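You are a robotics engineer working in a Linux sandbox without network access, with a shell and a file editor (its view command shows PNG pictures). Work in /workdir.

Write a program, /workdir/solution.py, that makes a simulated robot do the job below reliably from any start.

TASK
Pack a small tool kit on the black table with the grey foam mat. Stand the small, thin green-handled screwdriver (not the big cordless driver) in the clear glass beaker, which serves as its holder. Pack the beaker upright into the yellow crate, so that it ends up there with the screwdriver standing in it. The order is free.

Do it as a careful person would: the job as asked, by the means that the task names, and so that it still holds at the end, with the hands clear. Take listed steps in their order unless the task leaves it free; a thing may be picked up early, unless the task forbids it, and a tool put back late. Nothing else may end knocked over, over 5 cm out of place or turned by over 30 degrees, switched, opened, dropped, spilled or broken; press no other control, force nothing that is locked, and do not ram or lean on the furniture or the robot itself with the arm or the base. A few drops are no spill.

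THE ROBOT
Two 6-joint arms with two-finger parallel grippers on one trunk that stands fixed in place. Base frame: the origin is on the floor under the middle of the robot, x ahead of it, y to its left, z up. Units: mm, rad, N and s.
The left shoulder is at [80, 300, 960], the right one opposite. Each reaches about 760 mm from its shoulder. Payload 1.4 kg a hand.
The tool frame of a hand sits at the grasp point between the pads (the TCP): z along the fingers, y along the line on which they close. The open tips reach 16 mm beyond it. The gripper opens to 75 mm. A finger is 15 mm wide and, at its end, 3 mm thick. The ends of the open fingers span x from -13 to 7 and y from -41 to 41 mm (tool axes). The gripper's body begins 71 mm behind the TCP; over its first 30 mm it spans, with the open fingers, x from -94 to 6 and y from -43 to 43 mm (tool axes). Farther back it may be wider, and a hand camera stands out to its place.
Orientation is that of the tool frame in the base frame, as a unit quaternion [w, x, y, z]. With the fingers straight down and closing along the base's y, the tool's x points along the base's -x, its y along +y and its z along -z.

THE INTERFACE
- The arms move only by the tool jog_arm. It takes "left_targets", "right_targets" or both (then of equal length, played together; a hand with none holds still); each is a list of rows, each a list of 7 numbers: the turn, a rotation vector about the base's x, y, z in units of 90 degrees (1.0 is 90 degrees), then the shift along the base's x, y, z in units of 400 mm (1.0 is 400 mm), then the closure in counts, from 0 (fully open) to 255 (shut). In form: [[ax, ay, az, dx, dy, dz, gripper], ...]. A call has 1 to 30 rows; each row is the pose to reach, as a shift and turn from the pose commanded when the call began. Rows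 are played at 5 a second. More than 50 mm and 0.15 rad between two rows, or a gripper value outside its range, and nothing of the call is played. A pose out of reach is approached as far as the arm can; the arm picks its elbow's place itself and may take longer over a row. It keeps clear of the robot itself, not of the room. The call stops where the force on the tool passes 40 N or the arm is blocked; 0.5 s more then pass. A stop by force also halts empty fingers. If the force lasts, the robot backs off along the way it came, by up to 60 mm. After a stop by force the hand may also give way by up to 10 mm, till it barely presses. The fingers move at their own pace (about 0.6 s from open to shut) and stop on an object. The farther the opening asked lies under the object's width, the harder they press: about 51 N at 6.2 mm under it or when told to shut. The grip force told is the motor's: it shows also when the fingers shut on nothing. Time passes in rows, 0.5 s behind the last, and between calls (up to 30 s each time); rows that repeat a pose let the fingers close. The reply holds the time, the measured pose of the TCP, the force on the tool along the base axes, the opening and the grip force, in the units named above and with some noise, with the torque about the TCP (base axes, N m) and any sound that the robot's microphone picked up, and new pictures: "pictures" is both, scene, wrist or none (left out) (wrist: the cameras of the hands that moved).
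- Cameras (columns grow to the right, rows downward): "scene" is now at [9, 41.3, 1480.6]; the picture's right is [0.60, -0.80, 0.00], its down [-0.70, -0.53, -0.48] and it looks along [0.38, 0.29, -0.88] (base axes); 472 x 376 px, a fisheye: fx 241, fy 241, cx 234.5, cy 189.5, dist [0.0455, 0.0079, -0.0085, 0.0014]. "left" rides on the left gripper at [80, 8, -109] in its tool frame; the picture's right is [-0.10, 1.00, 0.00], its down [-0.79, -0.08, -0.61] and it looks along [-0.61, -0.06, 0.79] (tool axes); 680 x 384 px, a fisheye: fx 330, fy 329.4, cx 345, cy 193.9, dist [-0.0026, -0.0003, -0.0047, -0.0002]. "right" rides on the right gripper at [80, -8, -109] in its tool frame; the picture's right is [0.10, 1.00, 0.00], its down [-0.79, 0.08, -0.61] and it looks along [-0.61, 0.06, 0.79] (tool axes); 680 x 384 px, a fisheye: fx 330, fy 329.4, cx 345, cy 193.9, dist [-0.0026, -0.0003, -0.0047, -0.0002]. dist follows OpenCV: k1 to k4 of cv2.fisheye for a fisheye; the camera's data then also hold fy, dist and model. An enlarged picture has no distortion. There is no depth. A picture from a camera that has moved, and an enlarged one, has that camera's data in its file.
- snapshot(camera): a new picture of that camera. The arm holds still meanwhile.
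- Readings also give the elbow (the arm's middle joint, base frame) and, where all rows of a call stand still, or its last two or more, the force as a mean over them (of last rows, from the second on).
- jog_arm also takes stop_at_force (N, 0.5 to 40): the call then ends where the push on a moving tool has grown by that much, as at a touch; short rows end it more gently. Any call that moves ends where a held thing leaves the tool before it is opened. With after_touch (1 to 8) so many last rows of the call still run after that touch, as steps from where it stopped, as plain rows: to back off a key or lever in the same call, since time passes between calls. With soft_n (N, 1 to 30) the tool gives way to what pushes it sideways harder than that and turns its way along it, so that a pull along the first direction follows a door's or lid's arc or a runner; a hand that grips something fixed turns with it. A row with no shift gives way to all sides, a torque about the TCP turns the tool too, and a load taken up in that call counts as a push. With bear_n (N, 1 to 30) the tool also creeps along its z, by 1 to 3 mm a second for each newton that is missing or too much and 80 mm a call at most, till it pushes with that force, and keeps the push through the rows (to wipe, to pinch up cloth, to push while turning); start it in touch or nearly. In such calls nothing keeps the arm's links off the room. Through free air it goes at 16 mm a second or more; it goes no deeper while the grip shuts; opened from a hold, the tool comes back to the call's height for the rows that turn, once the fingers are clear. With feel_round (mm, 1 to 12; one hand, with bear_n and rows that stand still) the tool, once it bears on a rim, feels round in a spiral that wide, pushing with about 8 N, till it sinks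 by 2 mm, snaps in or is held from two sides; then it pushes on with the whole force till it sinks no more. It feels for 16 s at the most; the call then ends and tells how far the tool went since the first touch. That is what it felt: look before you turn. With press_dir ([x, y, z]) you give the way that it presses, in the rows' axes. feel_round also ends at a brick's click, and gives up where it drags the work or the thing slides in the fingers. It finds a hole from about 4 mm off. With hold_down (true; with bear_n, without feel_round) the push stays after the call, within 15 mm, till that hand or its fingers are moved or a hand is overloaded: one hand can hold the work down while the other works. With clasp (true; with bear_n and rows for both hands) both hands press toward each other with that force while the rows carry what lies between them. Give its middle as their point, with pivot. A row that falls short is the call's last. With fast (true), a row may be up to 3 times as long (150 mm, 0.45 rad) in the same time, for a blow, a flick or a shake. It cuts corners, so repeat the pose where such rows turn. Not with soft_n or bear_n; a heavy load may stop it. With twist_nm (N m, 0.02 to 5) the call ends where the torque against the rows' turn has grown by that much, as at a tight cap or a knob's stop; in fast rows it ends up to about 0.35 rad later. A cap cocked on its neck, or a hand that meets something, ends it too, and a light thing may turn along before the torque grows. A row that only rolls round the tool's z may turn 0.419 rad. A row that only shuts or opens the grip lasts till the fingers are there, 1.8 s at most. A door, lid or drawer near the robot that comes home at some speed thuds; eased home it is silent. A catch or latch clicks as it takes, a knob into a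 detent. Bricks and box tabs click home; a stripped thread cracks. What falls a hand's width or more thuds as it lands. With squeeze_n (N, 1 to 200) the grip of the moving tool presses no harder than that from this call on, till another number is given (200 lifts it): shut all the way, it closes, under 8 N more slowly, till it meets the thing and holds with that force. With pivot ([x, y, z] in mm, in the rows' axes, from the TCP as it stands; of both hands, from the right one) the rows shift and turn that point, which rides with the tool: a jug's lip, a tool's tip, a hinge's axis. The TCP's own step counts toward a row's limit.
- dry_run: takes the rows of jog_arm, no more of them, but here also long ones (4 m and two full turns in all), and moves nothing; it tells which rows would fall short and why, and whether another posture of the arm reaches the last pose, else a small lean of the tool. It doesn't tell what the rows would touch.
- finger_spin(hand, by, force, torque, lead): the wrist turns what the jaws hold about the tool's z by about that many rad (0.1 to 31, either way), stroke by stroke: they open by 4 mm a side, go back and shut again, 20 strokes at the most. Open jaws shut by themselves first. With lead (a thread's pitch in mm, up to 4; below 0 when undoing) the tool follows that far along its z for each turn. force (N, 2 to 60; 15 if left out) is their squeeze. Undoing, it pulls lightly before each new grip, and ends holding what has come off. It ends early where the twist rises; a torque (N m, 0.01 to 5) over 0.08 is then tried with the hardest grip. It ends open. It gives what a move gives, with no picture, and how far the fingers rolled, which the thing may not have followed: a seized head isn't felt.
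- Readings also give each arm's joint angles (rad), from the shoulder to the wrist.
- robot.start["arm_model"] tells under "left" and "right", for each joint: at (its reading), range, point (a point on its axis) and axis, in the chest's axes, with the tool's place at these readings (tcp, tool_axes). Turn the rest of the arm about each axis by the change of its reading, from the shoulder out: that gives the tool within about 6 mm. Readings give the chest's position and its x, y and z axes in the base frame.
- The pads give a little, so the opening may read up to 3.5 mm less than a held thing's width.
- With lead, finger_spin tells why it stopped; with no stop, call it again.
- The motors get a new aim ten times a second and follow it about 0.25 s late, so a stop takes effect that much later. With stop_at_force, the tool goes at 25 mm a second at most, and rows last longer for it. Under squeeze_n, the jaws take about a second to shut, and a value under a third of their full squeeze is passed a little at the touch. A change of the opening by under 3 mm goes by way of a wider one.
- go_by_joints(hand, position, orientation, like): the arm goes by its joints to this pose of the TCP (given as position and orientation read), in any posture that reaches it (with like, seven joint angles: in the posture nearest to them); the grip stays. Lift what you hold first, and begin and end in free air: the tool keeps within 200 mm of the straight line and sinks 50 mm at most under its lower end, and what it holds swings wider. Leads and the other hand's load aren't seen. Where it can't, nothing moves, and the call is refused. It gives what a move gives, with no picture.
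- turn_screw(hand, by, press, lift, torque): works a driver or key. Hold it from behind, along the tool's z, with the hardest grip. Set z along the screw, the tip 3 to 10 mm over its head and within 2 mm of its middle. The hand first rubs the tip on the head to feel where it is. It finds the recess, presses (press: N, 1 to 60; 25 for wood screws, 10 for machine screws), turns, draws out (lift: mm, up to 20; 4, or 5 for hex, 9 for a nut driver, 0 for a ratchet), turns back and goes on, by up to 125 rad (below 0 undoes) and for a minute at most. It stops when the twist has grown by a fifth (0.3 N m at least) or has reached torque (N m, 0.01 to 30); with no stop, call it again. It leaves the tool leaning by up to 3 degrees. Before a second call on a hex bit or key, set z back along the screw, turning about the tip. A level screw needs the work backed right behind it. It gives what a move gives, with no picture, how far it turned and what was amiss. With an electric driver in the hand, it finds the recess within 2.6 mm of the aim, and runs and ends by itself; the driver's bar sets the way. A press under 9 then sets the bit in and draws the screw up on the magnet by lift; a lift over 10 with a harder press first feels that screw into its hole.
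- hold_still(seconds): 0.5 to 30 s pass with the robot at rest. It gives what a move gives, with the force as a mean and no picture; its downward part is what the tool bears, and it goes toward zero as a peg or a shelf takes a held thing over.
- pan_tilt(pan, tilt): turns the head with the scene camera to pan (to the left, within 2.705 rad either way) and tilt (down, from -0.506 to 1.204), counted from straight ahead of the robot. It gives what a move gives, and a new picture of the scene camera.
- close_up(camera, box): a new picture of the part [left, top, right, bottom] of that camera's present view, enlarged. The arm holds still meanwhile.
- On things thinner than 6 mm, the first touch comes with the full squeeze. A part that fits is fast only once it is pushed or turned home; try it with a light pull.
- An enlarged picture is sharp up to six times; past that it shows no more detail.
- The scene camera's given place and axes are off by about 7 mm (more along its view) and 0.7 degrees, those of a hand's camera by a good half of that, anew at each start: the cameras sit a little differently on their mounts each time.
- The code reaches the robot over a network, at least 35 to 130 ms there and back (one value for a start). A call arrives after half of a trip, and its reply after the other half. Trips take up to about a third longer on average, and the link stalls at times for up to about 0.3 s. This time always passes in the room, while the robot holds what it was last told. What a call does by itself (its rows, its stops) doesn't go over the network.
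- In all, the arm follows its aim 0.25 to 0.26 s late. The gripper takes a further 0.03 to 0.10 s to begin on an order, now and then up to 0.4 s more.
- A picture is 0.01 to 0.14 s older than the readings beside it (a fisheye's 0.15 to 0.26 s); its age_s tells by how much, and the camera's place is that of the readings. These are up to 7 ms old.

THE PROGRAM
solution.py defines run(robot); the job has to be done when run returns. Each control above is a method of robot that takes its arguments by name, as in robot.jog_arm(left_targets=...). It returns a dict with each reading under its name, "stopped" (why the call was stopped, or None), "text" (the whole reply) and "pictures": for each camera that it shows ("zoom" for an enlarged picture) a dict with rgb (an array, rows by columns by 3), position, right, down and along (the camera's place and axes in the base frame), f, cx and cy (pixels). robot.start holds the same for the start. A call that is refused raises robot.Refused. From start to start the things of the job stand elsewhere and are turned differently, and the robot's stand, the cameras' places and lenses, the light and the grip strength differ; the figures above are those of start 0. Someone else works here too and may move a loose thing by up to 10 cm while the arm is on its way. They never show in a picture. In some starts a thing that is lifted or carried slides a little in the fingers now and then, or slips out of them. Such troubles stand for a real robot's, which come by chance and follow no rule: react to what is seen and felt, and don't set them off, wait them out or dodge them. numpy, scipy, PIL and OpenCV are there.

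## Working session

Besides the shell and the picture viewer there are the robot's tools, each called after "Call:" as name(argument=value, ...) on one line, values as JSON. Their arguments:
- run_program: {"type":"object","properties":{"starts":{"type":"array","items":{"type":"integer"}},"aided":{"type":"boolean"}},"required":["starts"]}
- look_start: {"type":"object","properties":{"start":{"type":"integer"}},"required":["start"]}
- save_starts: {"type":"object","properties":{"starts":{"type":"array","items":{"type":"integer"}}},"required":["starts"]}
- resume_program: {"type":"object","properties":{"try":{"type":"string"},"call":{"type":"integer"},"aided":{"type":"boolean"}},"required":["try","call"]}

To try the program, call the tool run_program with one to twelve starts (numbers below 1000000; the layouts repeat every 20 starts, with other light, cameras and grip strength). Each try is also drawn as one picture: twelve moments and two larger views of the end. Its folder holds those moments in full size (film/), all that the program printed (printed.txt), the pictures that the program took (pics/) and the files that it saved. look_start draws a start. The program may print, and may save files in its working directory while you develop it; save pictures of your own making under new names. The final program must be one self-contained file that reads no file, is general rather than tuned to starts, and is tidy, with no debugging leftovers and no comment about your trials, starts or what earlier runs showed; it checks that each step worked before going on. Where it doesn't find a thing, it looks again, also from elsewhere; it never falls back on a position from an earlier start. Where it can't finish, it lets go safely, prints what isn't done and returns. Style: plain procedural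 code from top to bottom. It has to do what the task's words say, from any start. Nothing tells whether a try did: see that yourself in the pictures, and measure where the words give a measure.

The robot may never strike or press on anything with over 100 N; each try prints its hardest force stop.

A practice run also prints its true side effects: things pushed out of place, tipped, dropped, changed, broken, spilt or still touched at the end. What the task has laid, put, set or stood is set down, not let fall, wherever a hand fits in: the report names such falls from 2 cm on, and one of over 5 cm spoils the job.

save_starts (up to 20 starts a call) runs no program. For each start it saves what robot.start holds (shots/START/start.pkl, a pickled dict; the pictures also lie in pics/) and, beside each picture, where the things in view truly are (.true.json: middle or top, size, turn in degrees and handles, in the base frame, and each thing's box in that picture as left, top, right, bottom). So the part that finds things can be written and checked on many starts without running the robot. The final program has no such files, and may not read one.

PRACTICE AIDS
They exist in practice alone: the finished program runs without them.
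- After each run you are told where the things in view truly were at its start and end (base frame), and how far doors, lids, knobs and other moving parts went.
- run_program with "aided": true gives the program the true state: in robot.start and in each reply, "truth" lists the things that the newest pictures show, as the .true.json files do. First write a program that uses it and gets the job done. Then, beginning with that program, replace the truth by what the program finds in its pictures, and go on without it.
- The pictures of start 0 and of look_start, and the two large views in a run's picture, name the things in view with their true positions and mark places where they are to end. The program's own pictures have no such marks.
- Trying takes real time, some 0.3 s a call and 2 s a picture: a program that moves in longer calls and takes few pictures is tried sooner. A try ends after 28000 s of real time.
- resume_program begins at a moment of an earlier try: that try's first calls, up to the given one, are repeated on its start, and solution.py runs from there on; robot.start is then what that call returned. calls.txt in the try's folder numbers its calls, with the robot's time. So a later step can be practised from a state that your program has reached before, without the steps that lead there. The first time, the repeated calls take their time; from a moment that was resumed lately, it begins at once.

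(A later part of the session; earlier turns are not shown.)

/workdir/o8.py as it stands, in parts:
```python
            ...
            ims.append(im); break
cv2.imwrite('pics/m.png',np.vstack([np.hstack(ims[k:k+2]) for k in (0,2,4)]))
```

View /workdir/runs/015_start300/film.png

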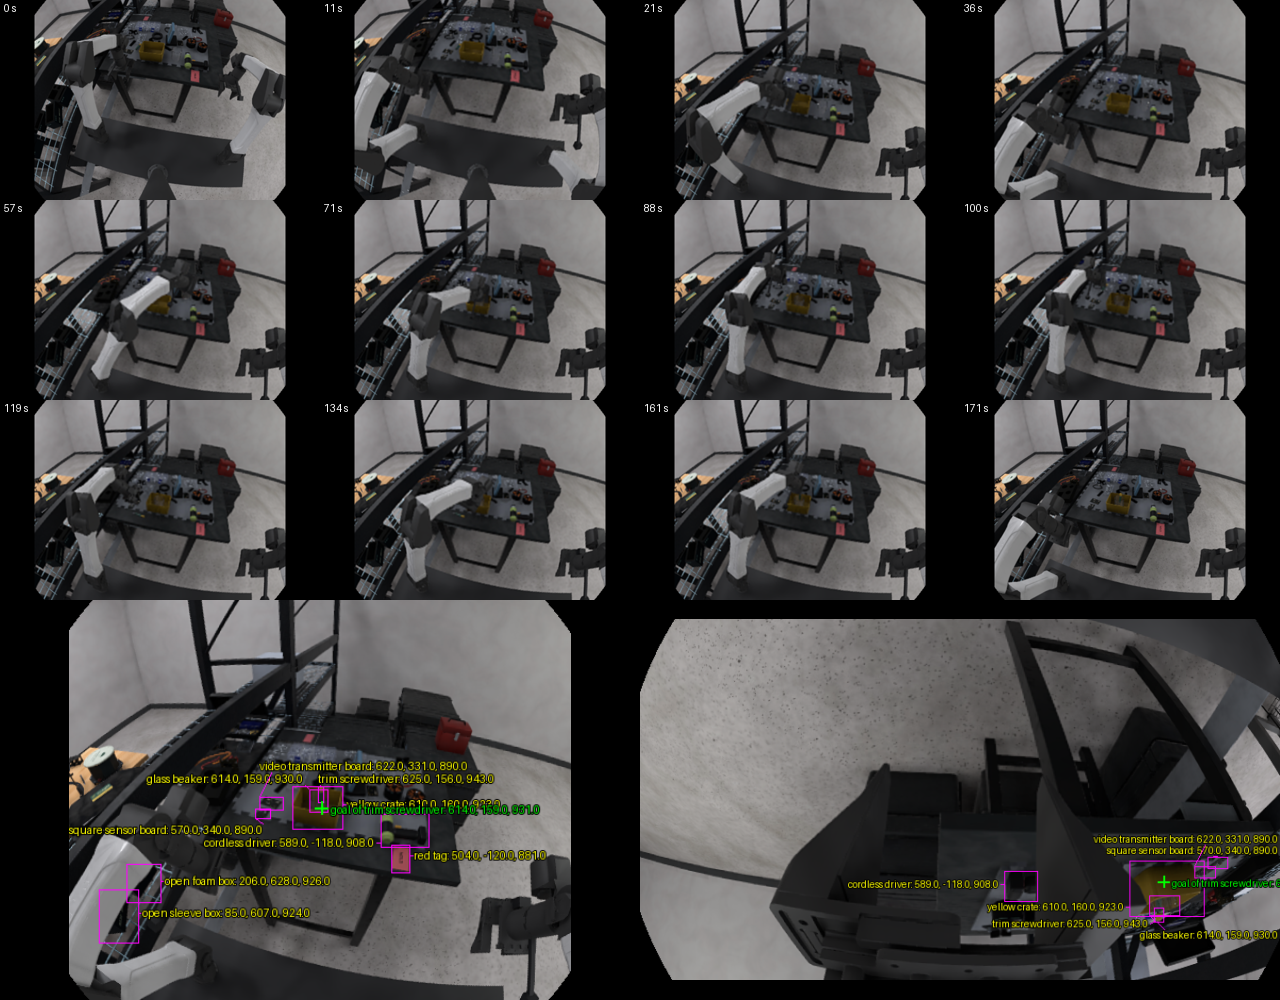

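```bash
cd /workdir && cp solution.py solution_v015.py; ls runs/015_start301 runs/015_start301/film; ls runs/015_start301/pics | tail -8; tail -12 runs/015_start301/calls.txt | cut -c1-200
```

```text
runs/015_start301:
calls.txt
film
film.png
pics
printed.txt
solution.py

runs/015_start301/film:
00_0s.png
01_11s.png
02_14s.png
03_33s.png
04_48s.png
05_58s.png
06_73s.png
07_86s.png
08_100s.png
09_121s.png
10_135s.png
11_150s.png
110_zoom.json
110_zoom.png
111_zoom.json
111_zoom.png
112_zoom.json
112_zoom.png
113_zoom.json
113_zoom.png
81 134.6 s close_up
82 134.9 s close_up
83 138.9 s jog_arm
84 139.0 s snapshot
85 141.2 s jog_arm
86 142.7 s jog_arm
87 144.2 s jog_arm
88 149.3 s jog_arm
89 149.4 s close_up
90 149.8 s close_up
91 150.0 s close_up
92 150.2 s close_up
```

```bash
cd /workdir && cat > ends.py <<'E'
import sys,glob,cv2,numpy as np,re
ims=[]
for d in sorted(glob.glob(f'runs/{sys.argv[1]}_*')):
    fs=sorted(glob.glob(d+'/pics/*_zoom.png'),key=lambda f:int(re.findall(r'(\d+)_zoom',f)[0]))
    im=cv2.imread(fs[-1]); im=cv2.resize(im,(300,300),interpolation=cv2.INTER_AREA)
    im=np.clip(im.astype(float)*1.5,0,255).astype(np.uint8)
    cv2.putText(im,d.split('start')[1],(5,22),0,.7,(0,255,255),2); ims.append(im)
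c=5 if len(ims)<=10 else 6
while len(ims)%c: ims.append(ims[0]*0)
cv2.imwrite('pics/ends.png',np.vstack([np.hstack(ims[k:k+c]) for k in range(0,len(ims),c)]))
E
python3 ends.py 015
```

```text
(no output)
```

View /workdir/pics/ends.png

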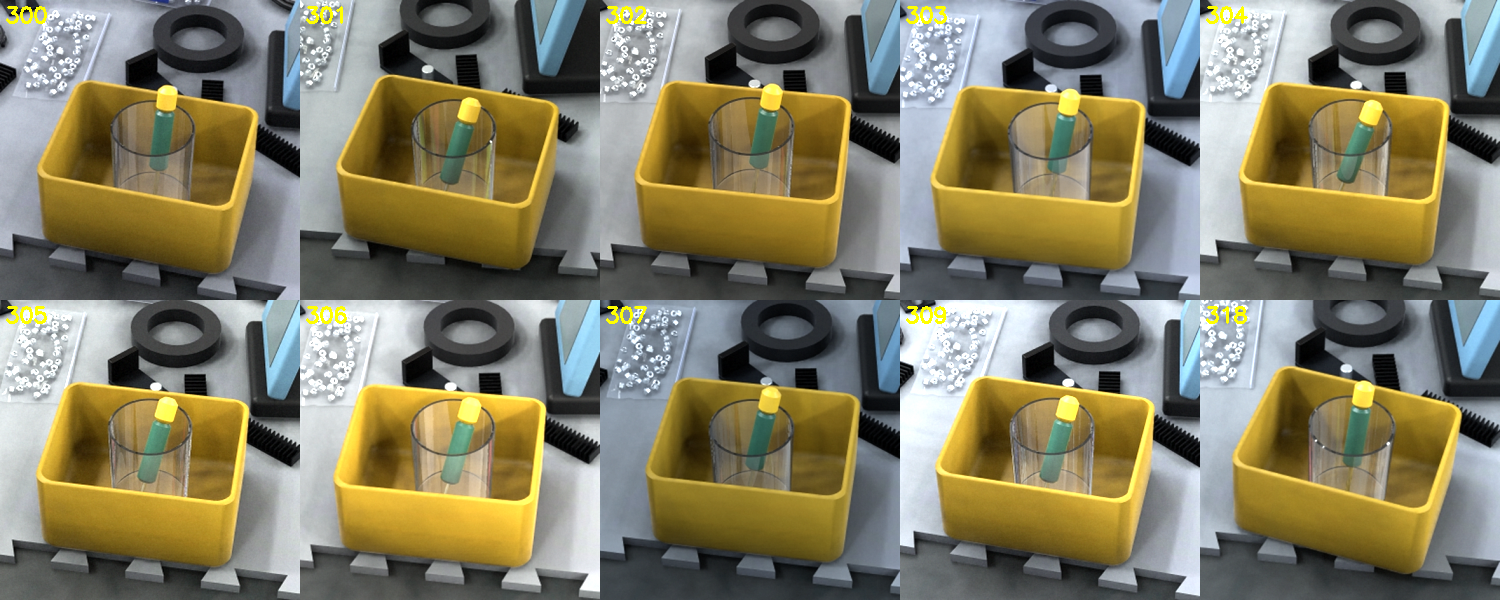

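Call:
run_program(starts=[408,410,411,412,413,414,415,416,417,419,438,440])

```text
start 408: the program ran to its end; ended at 155 s after 95 calls; force stops 0; side effects: none; picture: runs/016_start408/film.png
truly, at the start (base frame, mm): trim screwdriver middle [661.0, 225.0, 894.0], turned 164.0 degrees; glass beaker middle [605.0, -20.0, 925.0], turned -168.0 degrees; yellow crate top [610.0, 110.0, 892.0], turned 180.0 degrees; red tag middle [504.0, -170.0, 881.0], its own corners [[546.0, -145.0, 880.0], [461.0, -145.0, 880.0], [461.0, -195.0, 880.0], [546.0, -195.0, 880.0]], 100% lying open; square sensor board middle [570.0, 290.0, 890.0], turned 180.0 degrees; video transmitter board middle [622.0, 281.0, 890.0], turned -100.0 degrees; cordless driver middle [589.0, -168.0, 908.0], turned 4.0 degrees; yellow crate middle [610.0, 110.0, 923.0], turned 180.0 degrees; medium heat sink middle [706.0, 275.0, 892.0], turned 165.0 degrees; driver chuck middle [650.0, -111.0, 908.0], turned to 0.0 degrees (shut 0.0, open 360.0); foam insert middle [634.0, 527.0, 910.0], turned -168.0 degrees; open foam box middle [206.0, 578.0, 926.0], turned -179.0 degrees; large motor middle [739.0, -208.0, 919.0], turned -150.0 degrees; tied wire coil middle [775.0, 323.0, 894.0], turned -100.0 degrees; hardware bag middle [772.0, 228.0, 897.0], turned -177.0 degrees; long camera bracket middle [738.0, 133.0, 901.0], turned -130.0 degrees
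truly, at the end (base frame, mm): trim screwdriver middle [623.0, 102.0, 943.0], turned 155.0 degrees; glass beaker middle [612.0, 107.0, 930.0], turned -177.0 degrees; open foam box middle [206.0, 578.0, 926.0], turned -179.0 degrees; open sleeve box middle [85.0, 557.0, 924.0], turned -148.0 degrees; red tag middle [504.0, -170.0, 881.0], its own corners [[546.0, -145.0, 880.0], [461.0, -145.0, 880.0], [461.0, -195.0, 880.0], [546.0, -195.0, 880.0]], 100% lying open; square sensor board middle [570.0, 290.0, 890.0], turned 180.0 degrees; cordless driver middle [589.0, -168.0, 908.0], turned 4.0 degrees; video transmitter board middle [622.0, 281.0, 890.0], turned -100.0 degrees
truly, parts that move: driver chuck turns from 0 (shut) to 360 (open) degrees: 0 at the start, 0 to 0 on the way, -0 at the end; driver trigger slides from 0 (shut) to 6 (open) mm: -0 at the start, -0 to -0 on the way, -0 at the end
Done: the beaker is upright in the crate, and the screwdriver stands in it.

start 410: the program ran to its end; ended at 155 s after 98 calls; force stops 0; side effects: none; picture: runs/016_start410/film.png
truly, at the start (base frame, mm): trim screwdriver middle [661.0, 225.0, 894.0], turned 164.0 degrees; glass beaker middle [597.0, -30.0, 925.0], turned 147.0 degrees; yellow crate top [612.0, 95.0, 892.0], turned 180.0 degrees; red tag middle [504.0, -170.0, 881.0], its own corners [[546.0, -145.0, 880.0], [461.0, -145.0, 880.0], [461.0, -195.0, 880.0], [546.0, -195.0, 880.0]], 100% lying open; square sensor board middle [570.0, 290.0, 890.0], turned 180.0 degrees; video transmitter board middle [622.0, 281.0, 890.0], turned -100.0 degrees; cordless driver middle [589.0, -168.0, 908.0], turned 4.0 degrees; yellow crate middle [612.0, 95.0, 923.0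], turned 180.0 degrees; medium heat sink middle [706.0, 275.0, 892.0], turned 165.0 degrees; driver chuck middle [650.0, -111.0, 908.0], turned to 0.0 degrees (shut 0.0, open 360.0); foam insert middle [634.0, 527.0, 910.0], turned -168.0 degrees; open foam box middle [206.0, 578.0, 926.0], turned -179.0 degrees; large motor middle [739.0, -208.0, 919.0], turned -150.0 degrees; tied wire coil middle [775.0, 323.0, 894.0], turned -100.0 degrees; hardware bag middle [772.0, 228.0, 897.0], turned -177.0 degrees; long camera bracket middle [738.0, 133.0, 901.0], turned -130.0 degrees
truly, at the end (base frame, mm): trim screwdriver middle [612.0, 95.0, 938.0], turned 154.0 degrees; glass beaker middle [612.0, 96.0, 930.0], turned 133.0 degrees; open foam box middle [206.0, 578.0, 926.0], turned -179.0 degrees; open sleeve box middle [85.0, 557.0, 924.0], turned -148.0 degrees; red tag middle [504.0, -170.0, 881.0], its own corners [[546.0, -145.0, 880.0], [461.0, -145.0, 880.0], [461.0, -195.0, 880.0], [546.0, -195.0, 880.0]], 100% lying open; square sensor board middle [570.0, 290.0, 890.0], turned 180.0 degrees; cordless driver middle [589.0, -168.0, 908.0], turned 4.0 degrees; video transmitter board middle [622.0, 281.0, 890.0], turned -100.0 degrees
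truly, parts that move: driver chuck turns from 0 (shut) to 360 (open) degrees: 0 at the start, 0 to 0 on the way, -0 at the end; driver trigger slides from 0 (shut) to 6 (open) mm: -0 at the start, -0 to -0 on the way, -0 at the end
Done: the beaker is upright in the crate, and the screwdriver stands in it.

start 411: the program ran to its end; ended at 189 s after 123 calls; force stops 0; side effects: none; picture: runs/016_start411/film.png
truly, at the start (base frame, mm): trim screwdriver middle [661.0, 225.0, 894.0], turned 164.0 degrees; glass beaker middle [619.0, -20.0, 925.0], turned -32.0 degrees; yellow crate top [610.0, 110.0, 892.0], turned 180.0 degrees; red tag middle [504.0, -170.0, 881.0], its own corners [[546.0, -145.0, 880.0], [461.0, -145.0, 880.0], [461.0, -195.0, 880.0], [546.0, -195.0, 880.0]], 100% lying open; square sensor board middle [570.0, 290.0, 890.0], turned 180.0 degrees; video transmitter board middle [622.0, 281.0, 890.0], turned -100.0 degrees; cordless driver middle [589.0, -168.0, 908.0], turned 4.0 degrees; yellow crate middle [610.0, 110.0, 923.0], turned 180.0 degrees; medium heat sink middle [706.0, 275.0, 892.0], turned 165.0 degrees; driver chuck middle [650.0, -111.0, 908.0], turned to 0.0 degrees (shut 0.0, open 360.0); foam insert middle [634.0, 527.0, 910.0], turned -168.0 degrees; open foam box middle [206.0, 578.0, 926.0], turned -179.0 degrees; large motor middle [739.0, -208.0, 919.0], turned -150.0 degrees; tied wire coil middle [775.0, 323.0, 894.0], turned -100.0 degrees; hardware bag middle [772.0, 228.0, 897.0], turned -177.0 degrees; long camera bracket middle [738.0, 133.0, 901.0], turned -130.0 degrees
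truly, at the end (base frame, mm): trim screwdriver middle [612.0, 101.0, 939.0], turned 146.0 degrees; glass beaker middle [613.0, 105.0, 930.0], turned 17.0 degrees; open foam box middle [206.0, 578.0, 926.0], turned -179.0 degrees; open sleeve box middle [85.0, 557.0, 924.0], turned -148.0 degrees; red tag middle [504.0, -170.0, 881.0], its own corners [[546.0, -145.0, 880.0], [461.0, -145.0, 880.0], [461.0, -195.0, 880.0], [546.0, -195.0, 880.0]], 100% lying open; square sensor board middle [570.0, 290.0, 890.0], turned 180.0 degrees; cordless driver middle [589.0, -168.0, 908.0], turned 4.0 degrees; video transmitter board middle [622.0, 281.0, 890.0], turned -100.0 degrees
truly, parts that move: driver chuck turns from 0 (shut) to 360 (open) degrees: 0 at the start, 0 to 0 on the way, -0 at the end; driver trigger slides from 0 (shut) to 6 (open) mm: -0 at the start, -0 to -0 on the way, -0 at the end
Trouble: the beaker was moved.
Done: the beaker is upright in the crate, and the screwdriver stands in it.

start 412: the program ran to its end; ended at 170 s after 104 calls; force stops 0; side effects: none; picture: runs/016_start412/film.png
truly, at the start (base frame, mm): trim screwdriver middle [661.0, 225.0, 894.0], turned 164.0 degrees; glass beaker middle [602.0, -39.0, 925.0], turned 178.0 degrees; yellow crate top [610.0, 110.0, 892.0], turned 180.0 degrees; red tag middle [504.0, -170.0, 881.0], its own corners [[546.0, -145.0, 880.0], [461.0, -145.0, 880.0], [461.0, -195.0, 880.0], [546.0, -195.0, 880.0]], 100% lying open; square sensor board middle [570.0, 290.0, 890.0], turned 180.0 degrees; video transmitter board middle [622.0, 281.0, 890.0], turned -100.0 degrees; cordless driver middle [589.0, -168.0, 908.0], turned 4.0 degrees; yellow crate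 middle [610.0, 110.0, 923.0], turned 180.0 degrees; medium heat sink middle [706.0, 275.0, 892.0], turned 165.0 degrees; driver chuck middle [650.0, -111.0, 908.0], turned to 0.0 degrees (shut 0.0, open 360.0); foam insert middle [634.0, 527.0, 910.0], turned -168.0 degrees; open foam box middle [206.0, 578.0, 926.0], turned -179.0 degrees; large motor middle [739.0, -208.0, 919.0], turned -150.0 degrees; tied wire coil middle [775.0, 323.0, 894.0], turned -100.0 degrees; hardware bag middle [772.0, 228.0, 897.0], turned -177.0 degrees; long camera bracket middle [738.0, 133.0, 901.0], turned -130.0 degrees
truly, at the end (base frame, mm): trim screwdriver middle [613.0, 100.0, 939.0], turned 149.0 degrees; glass beaker middle [615.0, 105.0, 930.0], turned -139.0 degrees; open foam box middle [206.0, 578.0, 926.0], turned -179.0 degrees; open sleeve box middle [85.0, 557.0, 924.0], turned -148.0 degrees; red tag middle [504.0, -170.0, 881.0], its own corners [[546.0, -145.0, 880.0], [461.0, -145.0, 880.0], [461.0, -195.0, 880.0], [546.0, -195.0, 880.0]], 100% lying open; square sensor board middle [570.0, 290.0, 890.0], turned 180.0 degrees; cordless driver middle [589.0, -168.0, 908.0], turned 4.0 degrees; video transmitter board middle [622.0, 281.0, 890.0], turned -100.0 degrees
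truly, parts that move: driver chuck turns from 0 (shut) to 360 (open) degrees: 0 at the start, 0 to 0 on the way, 0 at the end; driver trigger slides from 0 (shut) to 6 (open) mm: -0 at the start, -0 to -0 on the way, -0 at the end
Done: the beaker is upright in the crate, and the screwdriver stands in it.

start 413: the program ran to its end; ended at 151 s after 95 calls; force stops 0; side effects: none; picture: runs/016_start413/film.png
truly, at the start (base frame, mm): trim screwdriver middle [661.0, 275.0, 894.0], turned 164.0 degrees; glass beaker middle [632.0, 7.0, 925.0], turned 86.0 degrees; yellow crate top [591.0, 147.0, 892.0], turned -180.0 degrees; square sensor board middle [570.0, 340.0, 890.0], turned 180.0 degrees; red tag middle [504.0, -120.0, 881.0], its own corners [[546.0, -95.0, 880.0], [461.0, -95.0, 880.0], [461.0, -145.0, 880.0], [546.0, -145.0, 880.0]], 100% lying open; video transmitter board middle [622.0, 331.0, 890.0], turned -100.0 degrees; yellow crate middle [591.0, 147.0, 923.0], turned -180.0 degrees; cordless driver middle [589.0, -118.0, 908.0], turned 4.0 degrees; medium heat sink middle [706.0, 325.0, 892.0], turned 165.0 degrees; driver chuck middle [650.0, -61.0, 908.0], turned to 0.0 degrees (shut 0.0, open 360.0); long camera bracket middle [738.0, 183.0, 901.0], turned -130.0 degrees; foam insert middle [634.0, 577.0, 910.0], turned -168.0 degrees; large motor middle [739.0, -158.0, 919.0], turned -150.0 degrees; long heat sink middle [696.0, 80.0, 892.0], turned -120.0 degrees; hardware bag middle [772.0, 278.0, 897.0], turned -177.0 degrees; open foam box middle [206.0, 628.0, 926.0], turned -179.0 degrees
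truly, at the end (base frame, mm): trim screwdriver middle [607.0, 140.0, 944.0], turned -176.0 degrees; glass beaker middle [595.0, 142.0, 930.0], turned 94.0 degrees; open foam box middle [206.0, 628.0, 926.0], turned -179.0 degrees; open sleeve box middle [85.0, 607.0, 924.0], turned -148.0 degrees; red tag middle [504.0, -120.0, 881.0], its own corners [[546.0, -95.0, 880.0], [461.0, -95.0, 880.0], [461.0, -145.0, 880.0], [546.0, -145.0, 880.0]], 100% lying open; square sensor board middle [570.0, 340.0, 890.0], turned 180.0 degrees; yellow crate middle [591.0, 147.0, 923.0], turned -180.0 degrees; video transmitter board middle [622.0, 331.0, 890.0], turned -100.0 degrees; cordless driver middle [589.0, -118.0, 908.0], turned 4.0 degrees
truly, parts that move: driver chuck turns from 0 (shut) to 360 (open) degrees: 0 at the start, 0 to 0 on the way, -0 at the end; driver trigger slides from 0 (shut) to 6 (open) mm: -0 at the start, -0 to -0 on the way, -0 at the end
Done: the beaker is upright in the crate, and the screwdriver stands in it.

start 414: the program ran to its end; ended at 215 s after 141 calls; force stops 0; side effects: none; picture: runs/016_start414/film.png
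truly, at the start (base frame, mm): trim screwdriver middle [661.0, 225.0, 894.0], turned 164.0 degrees; glass beaker middle [590.0, -34.0, 925.0], turned 23.0 degrees; yellow crate top [610.0, 110.0, 892.0], turned 180.0 degrees; red tag middle [504.0, -170.0, 881.0], its own corners [[546.0, -145.0, 880.0], [461.0, -145.0, 880.0], [461.0, -195.0, 880.0], [546.0, -195.0, 880.0]], 100% lying open; square sensor board middle [570.0, 290.0, 890.0], turned 180.0 degrees; video transmitter board middle [622.0, 281.0, 890.0], turned -100.0 degrees; cordless driver middle [589.0, -168.0, 908.0], turned 4.0 degrees; yellow crate middle [610.0, 110.0, 923.0], turned 180.0 degrees; medium heat sink middle [706.0, 275.0, 892.0], turned 165.0 degrees; driver chuck middle [650.0, -111.0, 908.0], turned to 0.0 degrees (shut 0.0, open 360.0); foam insert middle [634.0, 527.0, 910.0], turned -168.0 degrees; open foam box middle [206.0, 578.0, 926.0], turned -179.0 degrees; large motor middle [739.0, -208.0, 919.0], turned -150.0 degrees; tied wire coil middle [775.0, 323.0, 894.0], turned -100.0 degrees; hardware bag middle [772.0, 228.0, 897.0], turned -177.0 degrees; long camera bracket middle [738.0, 133.0, 901.0], turned -130.0 degrees
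truly, at the end (base frame, mm): trim screwdriver middle [613.0, 113.0, 939.0], turned 155.0 degrees; glass beaker middle [612.0, 113.0, 930.0], turned 60.0 degrees; open foam box middle [206.0, 578.0, 926.0], turned -179.0 degrees; open sleeve box middle [85.0, 557.0, 924.0], turned -148.0 degrees; red tag middle [504.0, -170.0, 881.0], its own corners [[546.0, -145.0, 880.0], [461.0, -145.0, 880.0], [461.0, -195.0, 880.0], [546.0, -195.0, 880.0]], 100% lying open; square sensor board middle [570.0, 290.0, 890.0], turned 180.0 degrees; cordless driver middle [589.0, -168.0, 908.0], turned 4.0 degrees; video transmitter board middle [622.0, 281.0, 890.0], turned -100.0 degrees
truly, parts that move: driver chuck turns from 0 (shut) to 360 (open) degrees: 0 at the start, 0 to 0 on the way, -0 at the end; driver trigger slides from 0 (shut) to 6 (open) mm: -0 at the start, -0 to -0 on the way, -0 at the end
Trouble: the beaker was moved.
Trouble: the beaker slipped out of the fingers.
Done: the beaker is upright in the crate, and the screwdriver stands in it.

start 415: the program ran to its end; ended at 170 s after 112 calls; force stops 0; side effects: none; picture: runs/016_start415/film.png
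truly, at the start (base frame, mm): trim screwdriver middle [661.0, 275.0, 894.0], turned 164.0 degrees; glass beaker middle [583.0, 37.0, 925.0], turned -65.0 degrees; yellow crate top [610.0, 160.0, 892.0], turned 180.0 degrees; square sensor board middle [570.0, 340.0, 890.0], turned 180.0 degrees; red tag middle [504.0, -120.0, 881.0], its own corners [[546.0, -95.0, 880.0], [461.0, -95.0, 880.0], [461.0, -145.0, 880.0], [546.0, -145.0, 880.0]], 100% lying open; video transmitter board middle [622.0, 331.0, 890.0], turned -100.0 degrees; yellow crate middle [610.0, 160.0, 923.0], turned 180.0 degrees; cordless driver middle [589.0, -118.0, 908.0], turned 4.0 degrees; medium heat sink middle [706.0, 325.0, 892.0], turned 165.0 degrees; driver chuck middle [650.0, -61.0, 908.0], turned to 0.0 degrees (shut 0.0, open 360.0); long camera bracket middle [738.0, 183.0, 901.0], turned -130.0 degrees; foam insert middle [634.0, 577.0, 910.0], turned -168.0 degrees; long heat sink middle [696.0, 80.0, 892.0], turned -120.0 degrees; large motor middle [739.0, -158.0, 919.0], turned -150.0 degrees; short heat sink middle [736.0, 139.0, 892.0], turned -170.0 degrees; hardware bag middle [772.0, 278.0, 897.0], turned -177.0 degrees
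truly, at the end (base frame, mm): trim screwdriver middle [618.0, 154.0, 939.0], turned 172.0 degrees; glass beaker middle [618.0, 155.0, 930.0], turned -42.0 degrees; open foam box middle [206.0, 628.0, 926.0], turned -179.0 degrees; open sleeve box middle [85.0, 607.0, 924.0], turned -148.0 degrees; red tag middle [504.0, -120.0, 881.0], its own corners [[546.0, -95.0, 880.0], [461.0, -95.0, 880.0], [461.0, -145.0, 880.0], [546.0, -145.0, 880.0]], 100% lying open; square sensor board middle [570.0, 340.0, 890.0], turned 180.0 degrees; cordless driver middle [589.0, -118.0, 908.0], turned 4.0 degrees; video transmitter board middle [622.0, 331.0, 890.0], turned -100.0 degrees; yellow crate middle [610.0, 160.0, 923.0], turned 180.0 degrees
truly, parts that move: driver chuck turns from 0 (shut) to 360 (open) degrees: 0 at the start, 0 to 0 on the way, -0 at the end; driver trigger slides from 0 (shut) to 6 (open) mm: -0 at the start, -0 to -0 on the way, -0 at the end
Trouble: the beaker was moved.
Done: the beaker is upright in the crate, and the screwdriver stands in it.

start 416: the program ran to its end; ended at 161 s after 100 calls; force stops 0; side effects: none; picture: runs/016_start416/film.png
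truly, at the start (base frame, mm): trim screwdriver middle [661.0, 225.0, 894.0], turned 164.0 degrees; glass beaker middle [603.0, -16.0, 925.0], turned -8.0 degrees; yellow crate top [610.0, 110.0, 892.0], turned 180.0 degrees; red tag middle [504.0, -170.0, 881.0], its own corners [[546.0, -145.0, 880.0], [461.0, -145.0, 880.0], [461.0, -195.0, 880.0], [546.0, -195.0, 880.0]], 100% lying open; square sensor board middle [570.0, 290.0, 890.0], turned 180.0 degrees; video transmitter board middle [622.0, 281.0, 890.0], turned -100.0 degrees; cordless driver middle [589.0, -168.0, 908.0], turned 4.0 degrees; yellow crate middle [610.0, 110.0, 923.0], turned 180.0 degrees; medium heat sink middle [706.0, 275.0, 892.0], turned 165.0 degrees; driver chuck middle [650.0, -111.0, 908.0], turned to 0.0 degrees (shut 0.0, open 360.0); foam insert middle [634.0, 527.0, 910.0], turned -168.0 degrees; open foam box middle [206.0, 578.0, 926.0], turned -179.0 degrees; large motor middle [739.0, -208.0, 919.0], turned -150.0 degrees; tied wire coil middle [775.0, 323.0, 894.0], turned -100.0 degrees; hardware bag middle [772.0, 228.0, 897.0], turned -177.0 degrees; long camera bracket middle [738.0, 133.0, 901.0], turned -130.0 degrees
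truly, at the end (base frame, mm): trim screwdriver middle [618.0, 107.0, 943.0], turned 152.0 degrees; glass beaker middle [608.0, 112.0, 930.0], turned -22.0 degrees; open foam box middle [206.0, 578.0, 926.0], turned -179.0 degrees; open sleeve box middle [85.0, 557.0, 924.0], turned -148.0 degrees; red tag middle [504.0, -170.0, 881.0], its own corners [[546.0, -145.0, 880.0], [461.0, -145.0, 880.0], [461.0, -195.0, 880.0], [546.0, -195.0, 880.0]], 100% lying open; square sensor board middle [570.0, 290.0, 890.0], turned 180.0 degrees; cordless driver middle [589.0, -168.0, 908.0], turned 4.0 degrees; video transmitter board middle [622.0, 281.0, 890.0], turned -100.0 degrees; yellow crate middle [610.0, 110.0, 923.0], turned 180.0 degrees
truly, parts that move: driver chuck turns from 0 (shut) to 360 (open) degrees: 0 at the start, 0 to 0 on the way, -0 at the end; driver trigger slides from 0 (shut) to 6 (open) mm: -0 at the start, -0 to -0 on the way, -0 at the end
Done: the beaker is upright in the crate, and the screwdriver stands in it.

start 417: the program ran to its end; ended at 160 s after 97 calls; force stops 0; side effects: none; picture: runs/016_start417/film.png
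truly, at the start (base frame, mm): trim screwdriver middle [661.0, 275.0, 894.0], turned 164.0 degrees; glass beaker middle [633.0, 10.0, 925.0], turned -176.0 degrees; yellow crate top [610.0, 160.0, 892.0], turned 180.0 degrees; square sensor board middle [570.0, 340.0, 890.0], turned 180.0 degrees; red tag middle [504.0, -120.0, 881.0], its own corners [[546.0, -95.0, 880.0], [461.0, -95.0, 880.0], [461.0, -145.0, 880.0], [546.0, -145.0, 880.0]], 100% lying open; video transmitter board middle [622.0, 331.0, 890.0], turned -100.0 degrees; yellow crate middle [610.0, 160.0, 923.0], turned 180.0 degrees; cordless driver middle [589.0, -118.0, 908.0], turned 4.0 degrees; medium heat sink middle [706.0, 325.0, 892.0], turned 165.0 degrees; driver chuck middle [650.0, -61.0, 908.0], turned to 0.0 degrees (shut 0.0, open 360.0); long camera bracket middle [738.0, 183.0, 901.0], turned -130.0 degrees; foam insert middle [634.0, 577.0, 910.0], turned -168.0 degrees; long heat sink middle [696.0, 80.0, 892.0], turned -120.0 degrees; large motor middle [739.0, -158.0, 919.0], turned -150.0 degrees; hardware bag middle [772.0, 278.0, 897.0], turned -177.0 degrees; open foam box middle [206.0, 628.0, 926.0], turned -179.0 degrees
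truly, at the end (base frame, mm): trim screwdriver middle [619.0, 156.0, 943.0], turned 169.0 degrees; glass beaker middle [608.0, 159.0, 930.0], turned -164.0 degrees; open foam box middle [206.0, 628.0, 926.0], turned -179.0 degrees; open sleeve box middle [85.0, 607.0, 924.0], turned -148.0 degrees; red tag middle [504.0, -120.0, 881.0], its own corners [[546.0, -95.0, 880.0], [461.0, -95.0, 880.0], [461.0, -145.0, 880.0], [546.0, -145.0, 880.0]], 100% lying open; square sensor board middle [570.0, 340.0, 890.0], turned 180.0 degrees; video transmitter board middle [622.0, 331.0, 890.0], turned -100.0 degrees; cordless driver middle [589.0, -118.0, 908.0], turned 4.0 degrees; yellow crate middle [610.0, 160.0, 923.0], turned 180.0 degrees
truly, parts that move: driver chuck turns from 0 (shut) to 360 (open) degrees: 0 at the start, 0 to 0 on the way, -0 at the end; driver trigger slides from 0 (shut) to 6 (open) mm: -0 at the start, -0 to -0 on the way, -0 at the end
Done: the beaker is upright in the crate, and the screwdriver stands in it.

start 419: the program ran to its end; ended at 154 s after 95 calls; force stops 0; side effects: none; picture: runs/016_start419/film.png
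truly, at the start (base frame, mm): trim screwdriver middle [661.0, 225.0, 894.0], turned 164.0 degrees; glass beaker middle [596.0, -21.0, 925.0], turned -34.0 degrees; yellow crate top [610.0, 110.0, 892.0], turned 180.0 degrees; red tag middle [504.0, -170.0, 881.0], its own corners [[546.0, -145.0, 880.0], [461.0, -145.0, 880.0], [461.0, -195.0, 880.0], [546.0, -195.0, 880.0]], 100% lying open; square sensor board middle [570.0, 290.0, 890.0], turned 180.0 degrees; video transmitter board middle [622.0, 281.0, 890.0], turned -100.0 degrees; cordless driver middle [589.0, -168.0, 908.0], turned 4.0 degrees; yellow crate middle [610.0, 110.0, 923.0], turned 180.0 degrees; medium heat sink middle [706.0, 275.0, 892.0], turned 165.0 degrees; driver chuck middle [650.0, -111.0, 908.0], turned to 0.0 degrees (shut 0.0, open 360.0); foam insert middle [634.0, 527.0, 910.0], turned -168.0 degrees; open foam box middle [206.0, 578.0, 926.0], turned -179.0 degrees; large motor middle [739.0, -208.0, 919.0], turned -150.0 degrees; tied wire coil middle [775.0, 323.0, 894.0], turned -100.0 degrees; hardware bag middle [772.0, 228.0, 897.0], turned -177.0 degrees; long camera bracket middle [738.0, 133.0, 901.0], turned -130.0 degrees
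truly, at the end (base frame, mm): trim screwdriver middle [621.0, 101.0, 939.0], turned 155.0 degrees; glass beaker middle [621.0, 102.0, 930.0], turned 26.0 degrees; open foam box middle [206.0, 578.0, 926.0], turned -179.0 degrees; open sleeve box middle [85.0, 557.0, 924.0], turned -148.0 degrees; red tag middle [504.0, -170.0, 881.0], its own corners [[546.0, -145.0, 880.0], [461.0, -145.0, 880.0], [461.0, -195.0, 880.0], [546.0, -195.0, 880.0]], 100% lying open; square sensor board middle [570.0, 290.0, 890.0], turned 180.0 degrees; cordless driver middle [589.0, -168.0, 908.0], turned 4.0 degrees; video transmitter board middle [622.0, 281.0, 890.0], turned -100.0 degrees
truly, parts that move: driver chuck turns from 0 (shut) to 360 (open) degrees: 0 at the start, 0 to 0 on the way, -0 at the end; driver trigger slides from 0 (shut) to 6 (open) mm: -0 at the start, -0 to -0 on the way, -0 at the end
Done: the beaker is upright in the crate, and the screwdriver stands in it.

start 438: the program ran to its end; ended at 140 s after 93 calls; force stops 0; side effects: none; picture: runs/016_start438/film.png
truly, at the start (base frame, mm): trim screwdriver middle [343.0, 591.0, 894.0], turned -151.0 degrees; glass beaker middle [462.0, 354.0, 925.0], turned 145.0 degrees; square sensor board middle [234.0, 573.0, 890.0], turned -135.0 degrees; video transmitter board middle [277.0, 604.0, 890.0], turned -55.0 degrees; yellow crate middle [382.0, 470.0, 923.0], turned 33.0 degrees; foam insert middle [111.0, 785.0, 910.0], turned -123.0 degrees; tied wire coil middle [355.0, 741.0, 894.0], turned -55.0 degrees; hardware bag middle [420.0, 672.0, 897.0], turned -132.0 degrees; long camera bracket middle [463.0, 581.0, 901.0], turned -85.0 degrees; short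 heat sink middle [493.0, 548.0, 892.0], turned -125.0 degrees; short camera bracket middle [419.0, 759.0, 901.0], turned -95.0 degrees; long heat sink middle [506.0, 478.0, 892.0], turned -75.0 degrees; tiny camera bracket middle [391.0, 790.0, 901.0], turned -135.0 degrees; power board middle [221.0, 891.0, 923.0], turned -115.0 degrees; grey foam mat middle [532.0, 576.0, 884.0], turned -135.0 degrees; open foam box middle [-228.0, 519.0, 926.0], turned -134.0 degrees
truly, at the end (base frame, mm): trim screwdriver middle [385.0, 466.0, 939.0], turned -160.0 degrees; glass beaker middle [383.0, 469.0, 930.0], turned -141.0 degrees; yellow crate top [382.0, 470.0, 892.0], turned 33.0 degrees; square sensor board middle [234.0, 573.0, 890.0], turned -135.0 degrees; video transmitter board middle [277.0, 604.0, 890.0], turned -55.0 degrees; yellow crate middle [382.0, 470.0, 923.0], turned 33.0 degrees; medium heat sink middle [341.0, 658.0, 892.0], turned -150.0 degrees; foam insert middle [111.0, 785.0, 910.0], turned -123.0 degrees; open foam box middle [-228.0, 519.0, 926.0], turned -134.0 degrees; long camera bracket middle [463.0, 581.0, 901.0], turned -85.0 degrees; tied wire coil middle [355.0, 741.0, 894.0], turned -55.0 degrees; hardware bag middle [420.0, 672.0, 897.0], turned -132.0 degrees; short heat sink middle [493.0, 548.0, 892.0], turned -125.0 degrees; long heat sink middle [506.0, 478.0, 892.0], turned -75.0 degrees; open sleeve box middle [-298.0, 419.0, 924.0], turned -103.0 degrees; short camera bracket middle [419.0, 759.0, 901.0], turned -95.0 degrees
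truly, parts that move: driver chuck turns from 0 (shut) to 360 (open) degrees: 0 at the start, 0 to 0 on the way, -0 at the end; driver trigger slides from 0 (shut) to 6 (open) mm: -0 at the start, -0 to -0 on the way, -0 at the end
Done: the beaker is upright in the crate, and the screwdriver stands in it.

start 440: the program ran to its end; ended at 161 s after 101 calls; force stops 0; side effects: none; picture: runs/016_start440/film.png
truly, at the start (base frame, mm): trim screwdriver middle [661.0, 275.0, 894.0], turned 164.0 degrees; glass beaker middle [610.0, 10.0, 925.0], turned -113.0 degrees; yellow crate top [610.0, 160.0, 892.0], turned 180.0 degrees; square sensor board middle [570.0, 340.0, 890.0], turned 180.0 degrees; red tag middle [504.0, -120.0, 881.0], its own corners [[546.0, -95.0, 880.0], [461.0, -95.0, 880.0], [461.0, -145.0, 880.0], [546.0, -145.0, 880.0]], 100% lying open; video transmitter board middle [622.0, 331.0, 890.0], turned -100.0 degrees; yellow crate middle [610.0, 160.0, 923.0], turned 180.0 degrees; cordless driver middle [589.0, -118.0, 908.0], turned 4.0 degrees; medium heat sink middle [706.0, 325.0, 892.0], turned 165.0 degrees; driver chuck middle [650.0, -61.0, 908.0], turned to 0.0 degrees (shut 0.0, open 360.0); long camera bracket middle [738.0, 183.0, 901.0], turned -130.0 degrees; foam insert middle [634.0, 577.0, 910.0], turned -168.0 degrees; long heat sink middle [696.0, 80.0, 892.0], turned -120.0 degrees; large motor middle [739.0, -158.0, 919.0], turned -150.0 degrees; hardware bag middle [772.0, 278.0, 897.0], turned -177.0 degrees; open foam box middle [206.0, 628.0, 926.0], turned -179.0 degrees
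truly, at the end (base frame, mm): trim screwdriver middle [626.0, 153.0, 943.0], turned 158.0 degrees; glass beaker middle [617.0, 155.0, 930.0], turned -75.0 degrees; open foam box middle [206.0, 628.0, 926.0], turned -179.0 degrees; open sleeve box middle [85.0, 607.0, 924.0], turned -148.0 degrees; red tag middle [504.0, -120.0, 881.0], its own corners [[546.0, -95.0, 880.0], [461.0, -95.0, 880.0], [461.0, -145.0, 880.0], [546.0, -145.0, 880.0]], 100% lying open; square sensor board middle [570.0, 340.0, 890.0], turned 180.0 degrees; cordless driver middle [589.0, -118.0, 908.0], turned 4.0 degrees; video transmitter board middle [623.0, 331.0, 890.0], turned -100.0 degrees; yellow crate middle [610.0, 160.0, 923.0], turned 180.0 degrees
truly, parts that move: driver chuck turns from 0 (shut) to 360 (open) degrees: 0 at the start, 0 to 0 on the way, -0 at the end; driver trigger slides from 0 (shut) to 6 (open) mm: -0 at the start, -0 to -0 on the way, -0 at the end
Done: the beaker is upright in the crate, and the screwdriver stands in it.
```

```bash
cd /workdir && python3 ends.py 016; cat runs/016_start414/calls.txt | head -75 | awk '{printf "%s:%s:%s  ", $1,$2,$4} END{print ""}'; ls runs/016_start414/pics/*.png | xargs -n1 basename | tr '\n' ' '; cat runs/016_start414/printed.txt
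```

```text
1:2.8:jog_arm  2:5.6:jog_arm  3:8.5:jog_arm  4:11.2:jog_arm  5:12.5:pan_tilt  6:13.7:pan_tilt  7:13.8:close_up  8:14.1:close_up  9:14.3:close_up  10:14.4:close_up  11:14.6:close_up  12:16.5:jog_arm  13:20.2:jog_arm  14:21.4:jog_arm  15:21.4:snapshot  16:23.3:jog_arm  17:23.4:snapshot  18:23.7:close_up  19:25.6:jog_arm  20:28.4:jog_arm  21:29.6:jog_arm  22:31.0:jog_arm  23:31.0:snapshot  24:31.2:close_up  25:31.5:close_up  26:37.4:jog_arm  27:37.4:close_up  28:37.7:close_up  29:37.9:close_up  30:38.0:close_up  31:38.2:close_up  32:40.0:jog_arm  33:44.4:jog_arm  34:44.5:snapshot  35:46.3:jog_arm  36:46.4:snapshot  37:46.7:close_up  38:48.5:jog_arm  39:51.9:jog_arm  40:53.1:jog_arm  41:55.0:jog_arm  42:55.1:snapshot  43:55.2:close_up  44:55.5:close_up  45:56.7:jog_arm  46:59.6:jog_arm  47:60.8:jog_arm  48:62.6:jog_arm  49:65.0:jog_arm  50:67.1:hold_still  51:73.1:jog_arm  52:73.1:close_up  53:73.4:close_up  54:73.6:close_up  55:73.7:close_up  56:74.0:close_up  57:76.2:jog_arm  58:82.0:jog_arm  59:84.0:jog_arm  60:84.0:snapshot  61:84.2:close_up  62:84.4:close_up  63:85.6:jog_arm  64:86.8:jog_arm  65:89.4:jog_arm  66:91.0:jog_arm  67:93.0:jog_arm  68:95.6:jog_arm  69:98.4:jog_arm  70:99.5:jog_arm  71:100.7:jog_arm  72:100.8:close_up  73:105.4:jog_arm  74:107.5:jog_arm  75:108.7:jog_arm  
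000_left.png 000_right.png 000_scene.png 007_scene.png 008_scene.png 009_zoom.png 010_zoom.png 011_zoom.png 012_zoom.png 013_zoom.png 018_left.png 020_left.png 021_zoom.png 028_left.png 029_zoom.png 030_zoom.png 033_zoom.png 034_zoom.png 035_zoom.png 036_zoom.png 037_zoom.png 041_right.png 043_right.png 044_zoom.png 050_right.png 051_zoom.png 052_zoom.png 063_zoom.png 064_zoom.png 065_zoom.png 066_zoom.png 067_zoom.png 072_right.png 073_zoom.png 074_zoom.png 087_zoom.png 098_zoom.png 099_zoom.png 100_zoom.png 101_zoom.png 102_zoom.png 107_zoom.png 109_left.png 132_zoom.png 133_zoom.png 134_zoom.png 135_zoom.png 136_zoom.png 141_zoom.png 143_left.png 155_left.png 156_zoom.png 157_zoom.png 159_left.png 165_zoom.png 166_zoom.png 167_zoom.png 168_zoom.png Trouble: the beaker was moved.
Trouble: the beaker slipped out of the fingers.
Done: the beaker is upright in the crate, and the screwdriver stands in it.
```

View /workdir/pics/ends.png

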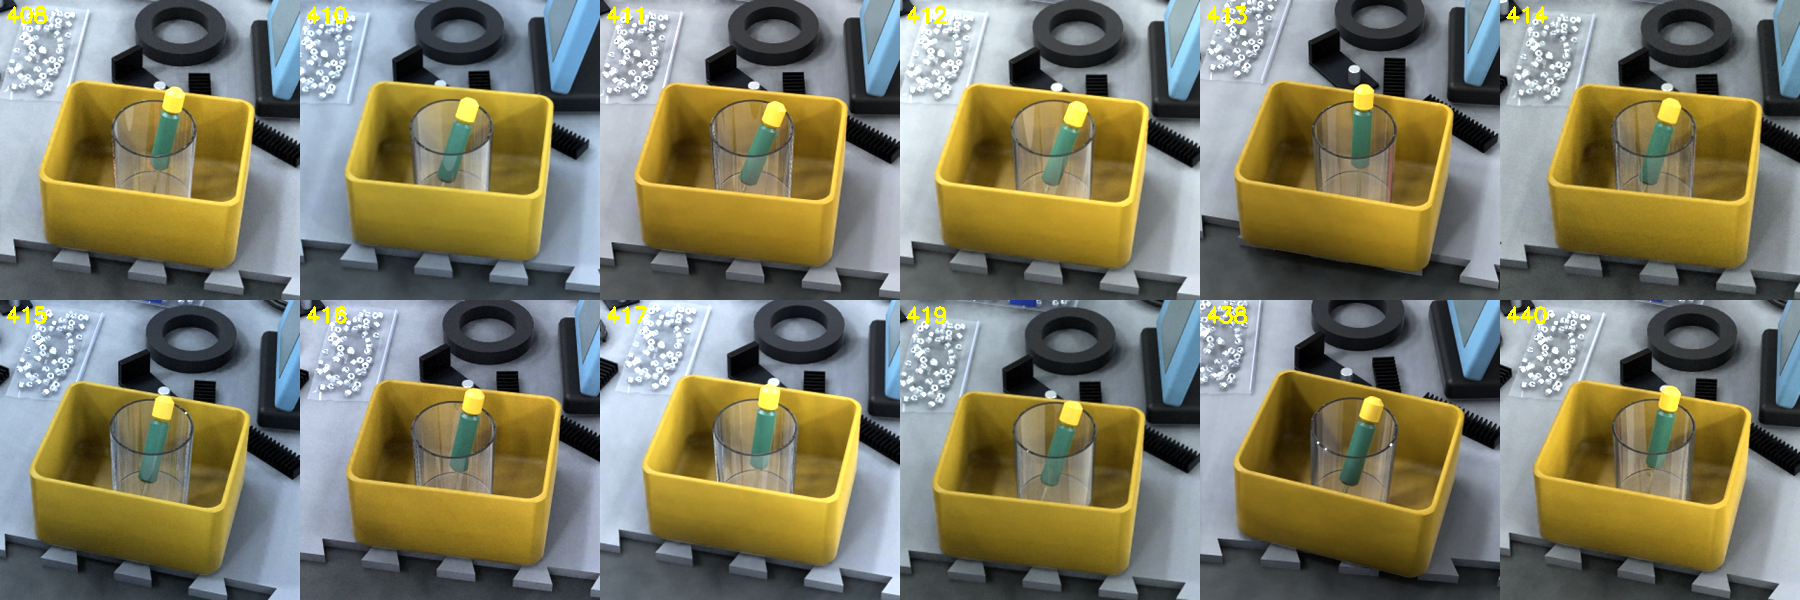

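```bash
cd /workdir && python3 - <<'E'
import cv2,numpy as np
fs=['010_zoom','034_zoom','064_zoom']
ims=[]
for f in fs:
    im=cv2.imread(f'runs/016_start414/pics/{f}.png'); h,w=im.shape[:2]
    im=im[h//4:3*h//4, w//4:7*w//8]; im=cv2.resize(im,(500,400)); im=np.clip(im*1.4,0,255).astype(np.uint8); cv2.putText(im,f,(5,22),0,.7,(0,255,255),2); ims.append(im)
cv2.imwrite('pics/m.png',np.hstack(ims))
E
```

```text
(no output)
```

View /workdir/pics/m.png

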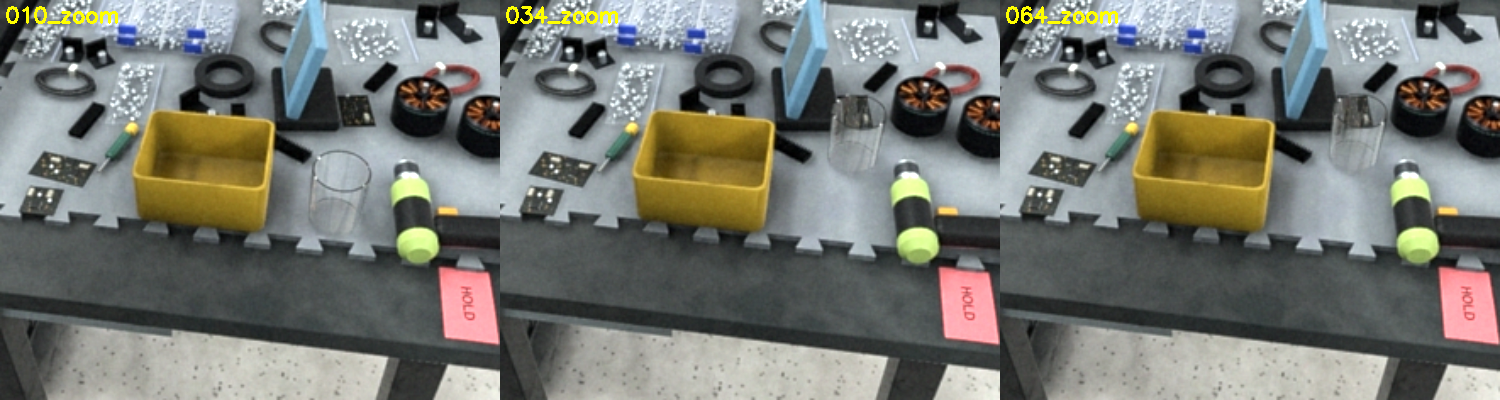

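```bash
cd /workdir && cmp solution.py runs/016_start440/solution.py && cmp solution.py runs/015_start300/solution.py && echo same; grep -nE "open\(|pickle|truth|import |print\(" solution.py; grep -nE "#" solution.py | grep -v -- "-----"
```

```text
same
6:import cv2
7:import numpy as np
8:from scipy.ndimage import map_coordinates
9:from scipy.optimize import least_squares
10:from scipy.spatial.transform import Rotation
1285:                print("Done: the beaker is upright in the crate, and the screwdriver stands in it.")
1288:            print(f"Trouble: {trouble}.")
1298:            print(f"Trouble while letting go: {trouble}.")
1299:    print("Not done: " + ("" if world["packed"] else "the beaker was not seen upright in the crate, and ")
15:BENCH_HEIGHT = 890.0            # rough; the crate's apparent size gives the mat's real height
21:TO_TIP, TO_CAP, TO_END = 46.5, 32.0, 41.5       # from the middle of the screwdriver's green part
22:END_GRIP = 24.0                 # so far behind that middle it is held when it goes into the beaker
24:BEAKER_GRIPS = (19.0, 24.0, 29.0)               # how far under its rim the beaker may be held
25:SAFE_HEIGHT = 110.0             # over the mat, for everything that travels
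27:SQUEEZE, GUARD = 32.0, 24.0     # N: the grip, and the push that ends a descent
29:WRIST = np.array([-44.0, 0.0, -170.0])          # in the tool frame
31:# A finger in the tool frame, y counted from its pad: the corners of its end, and the edges that
32:# the hand's camera sees against the background.
359:    return world["crate"] + depth * heading(yaw), yaw, width - 26      # the table's front face shows too
580:    low[2] = 0.2                                     # the elbow stays bent
```

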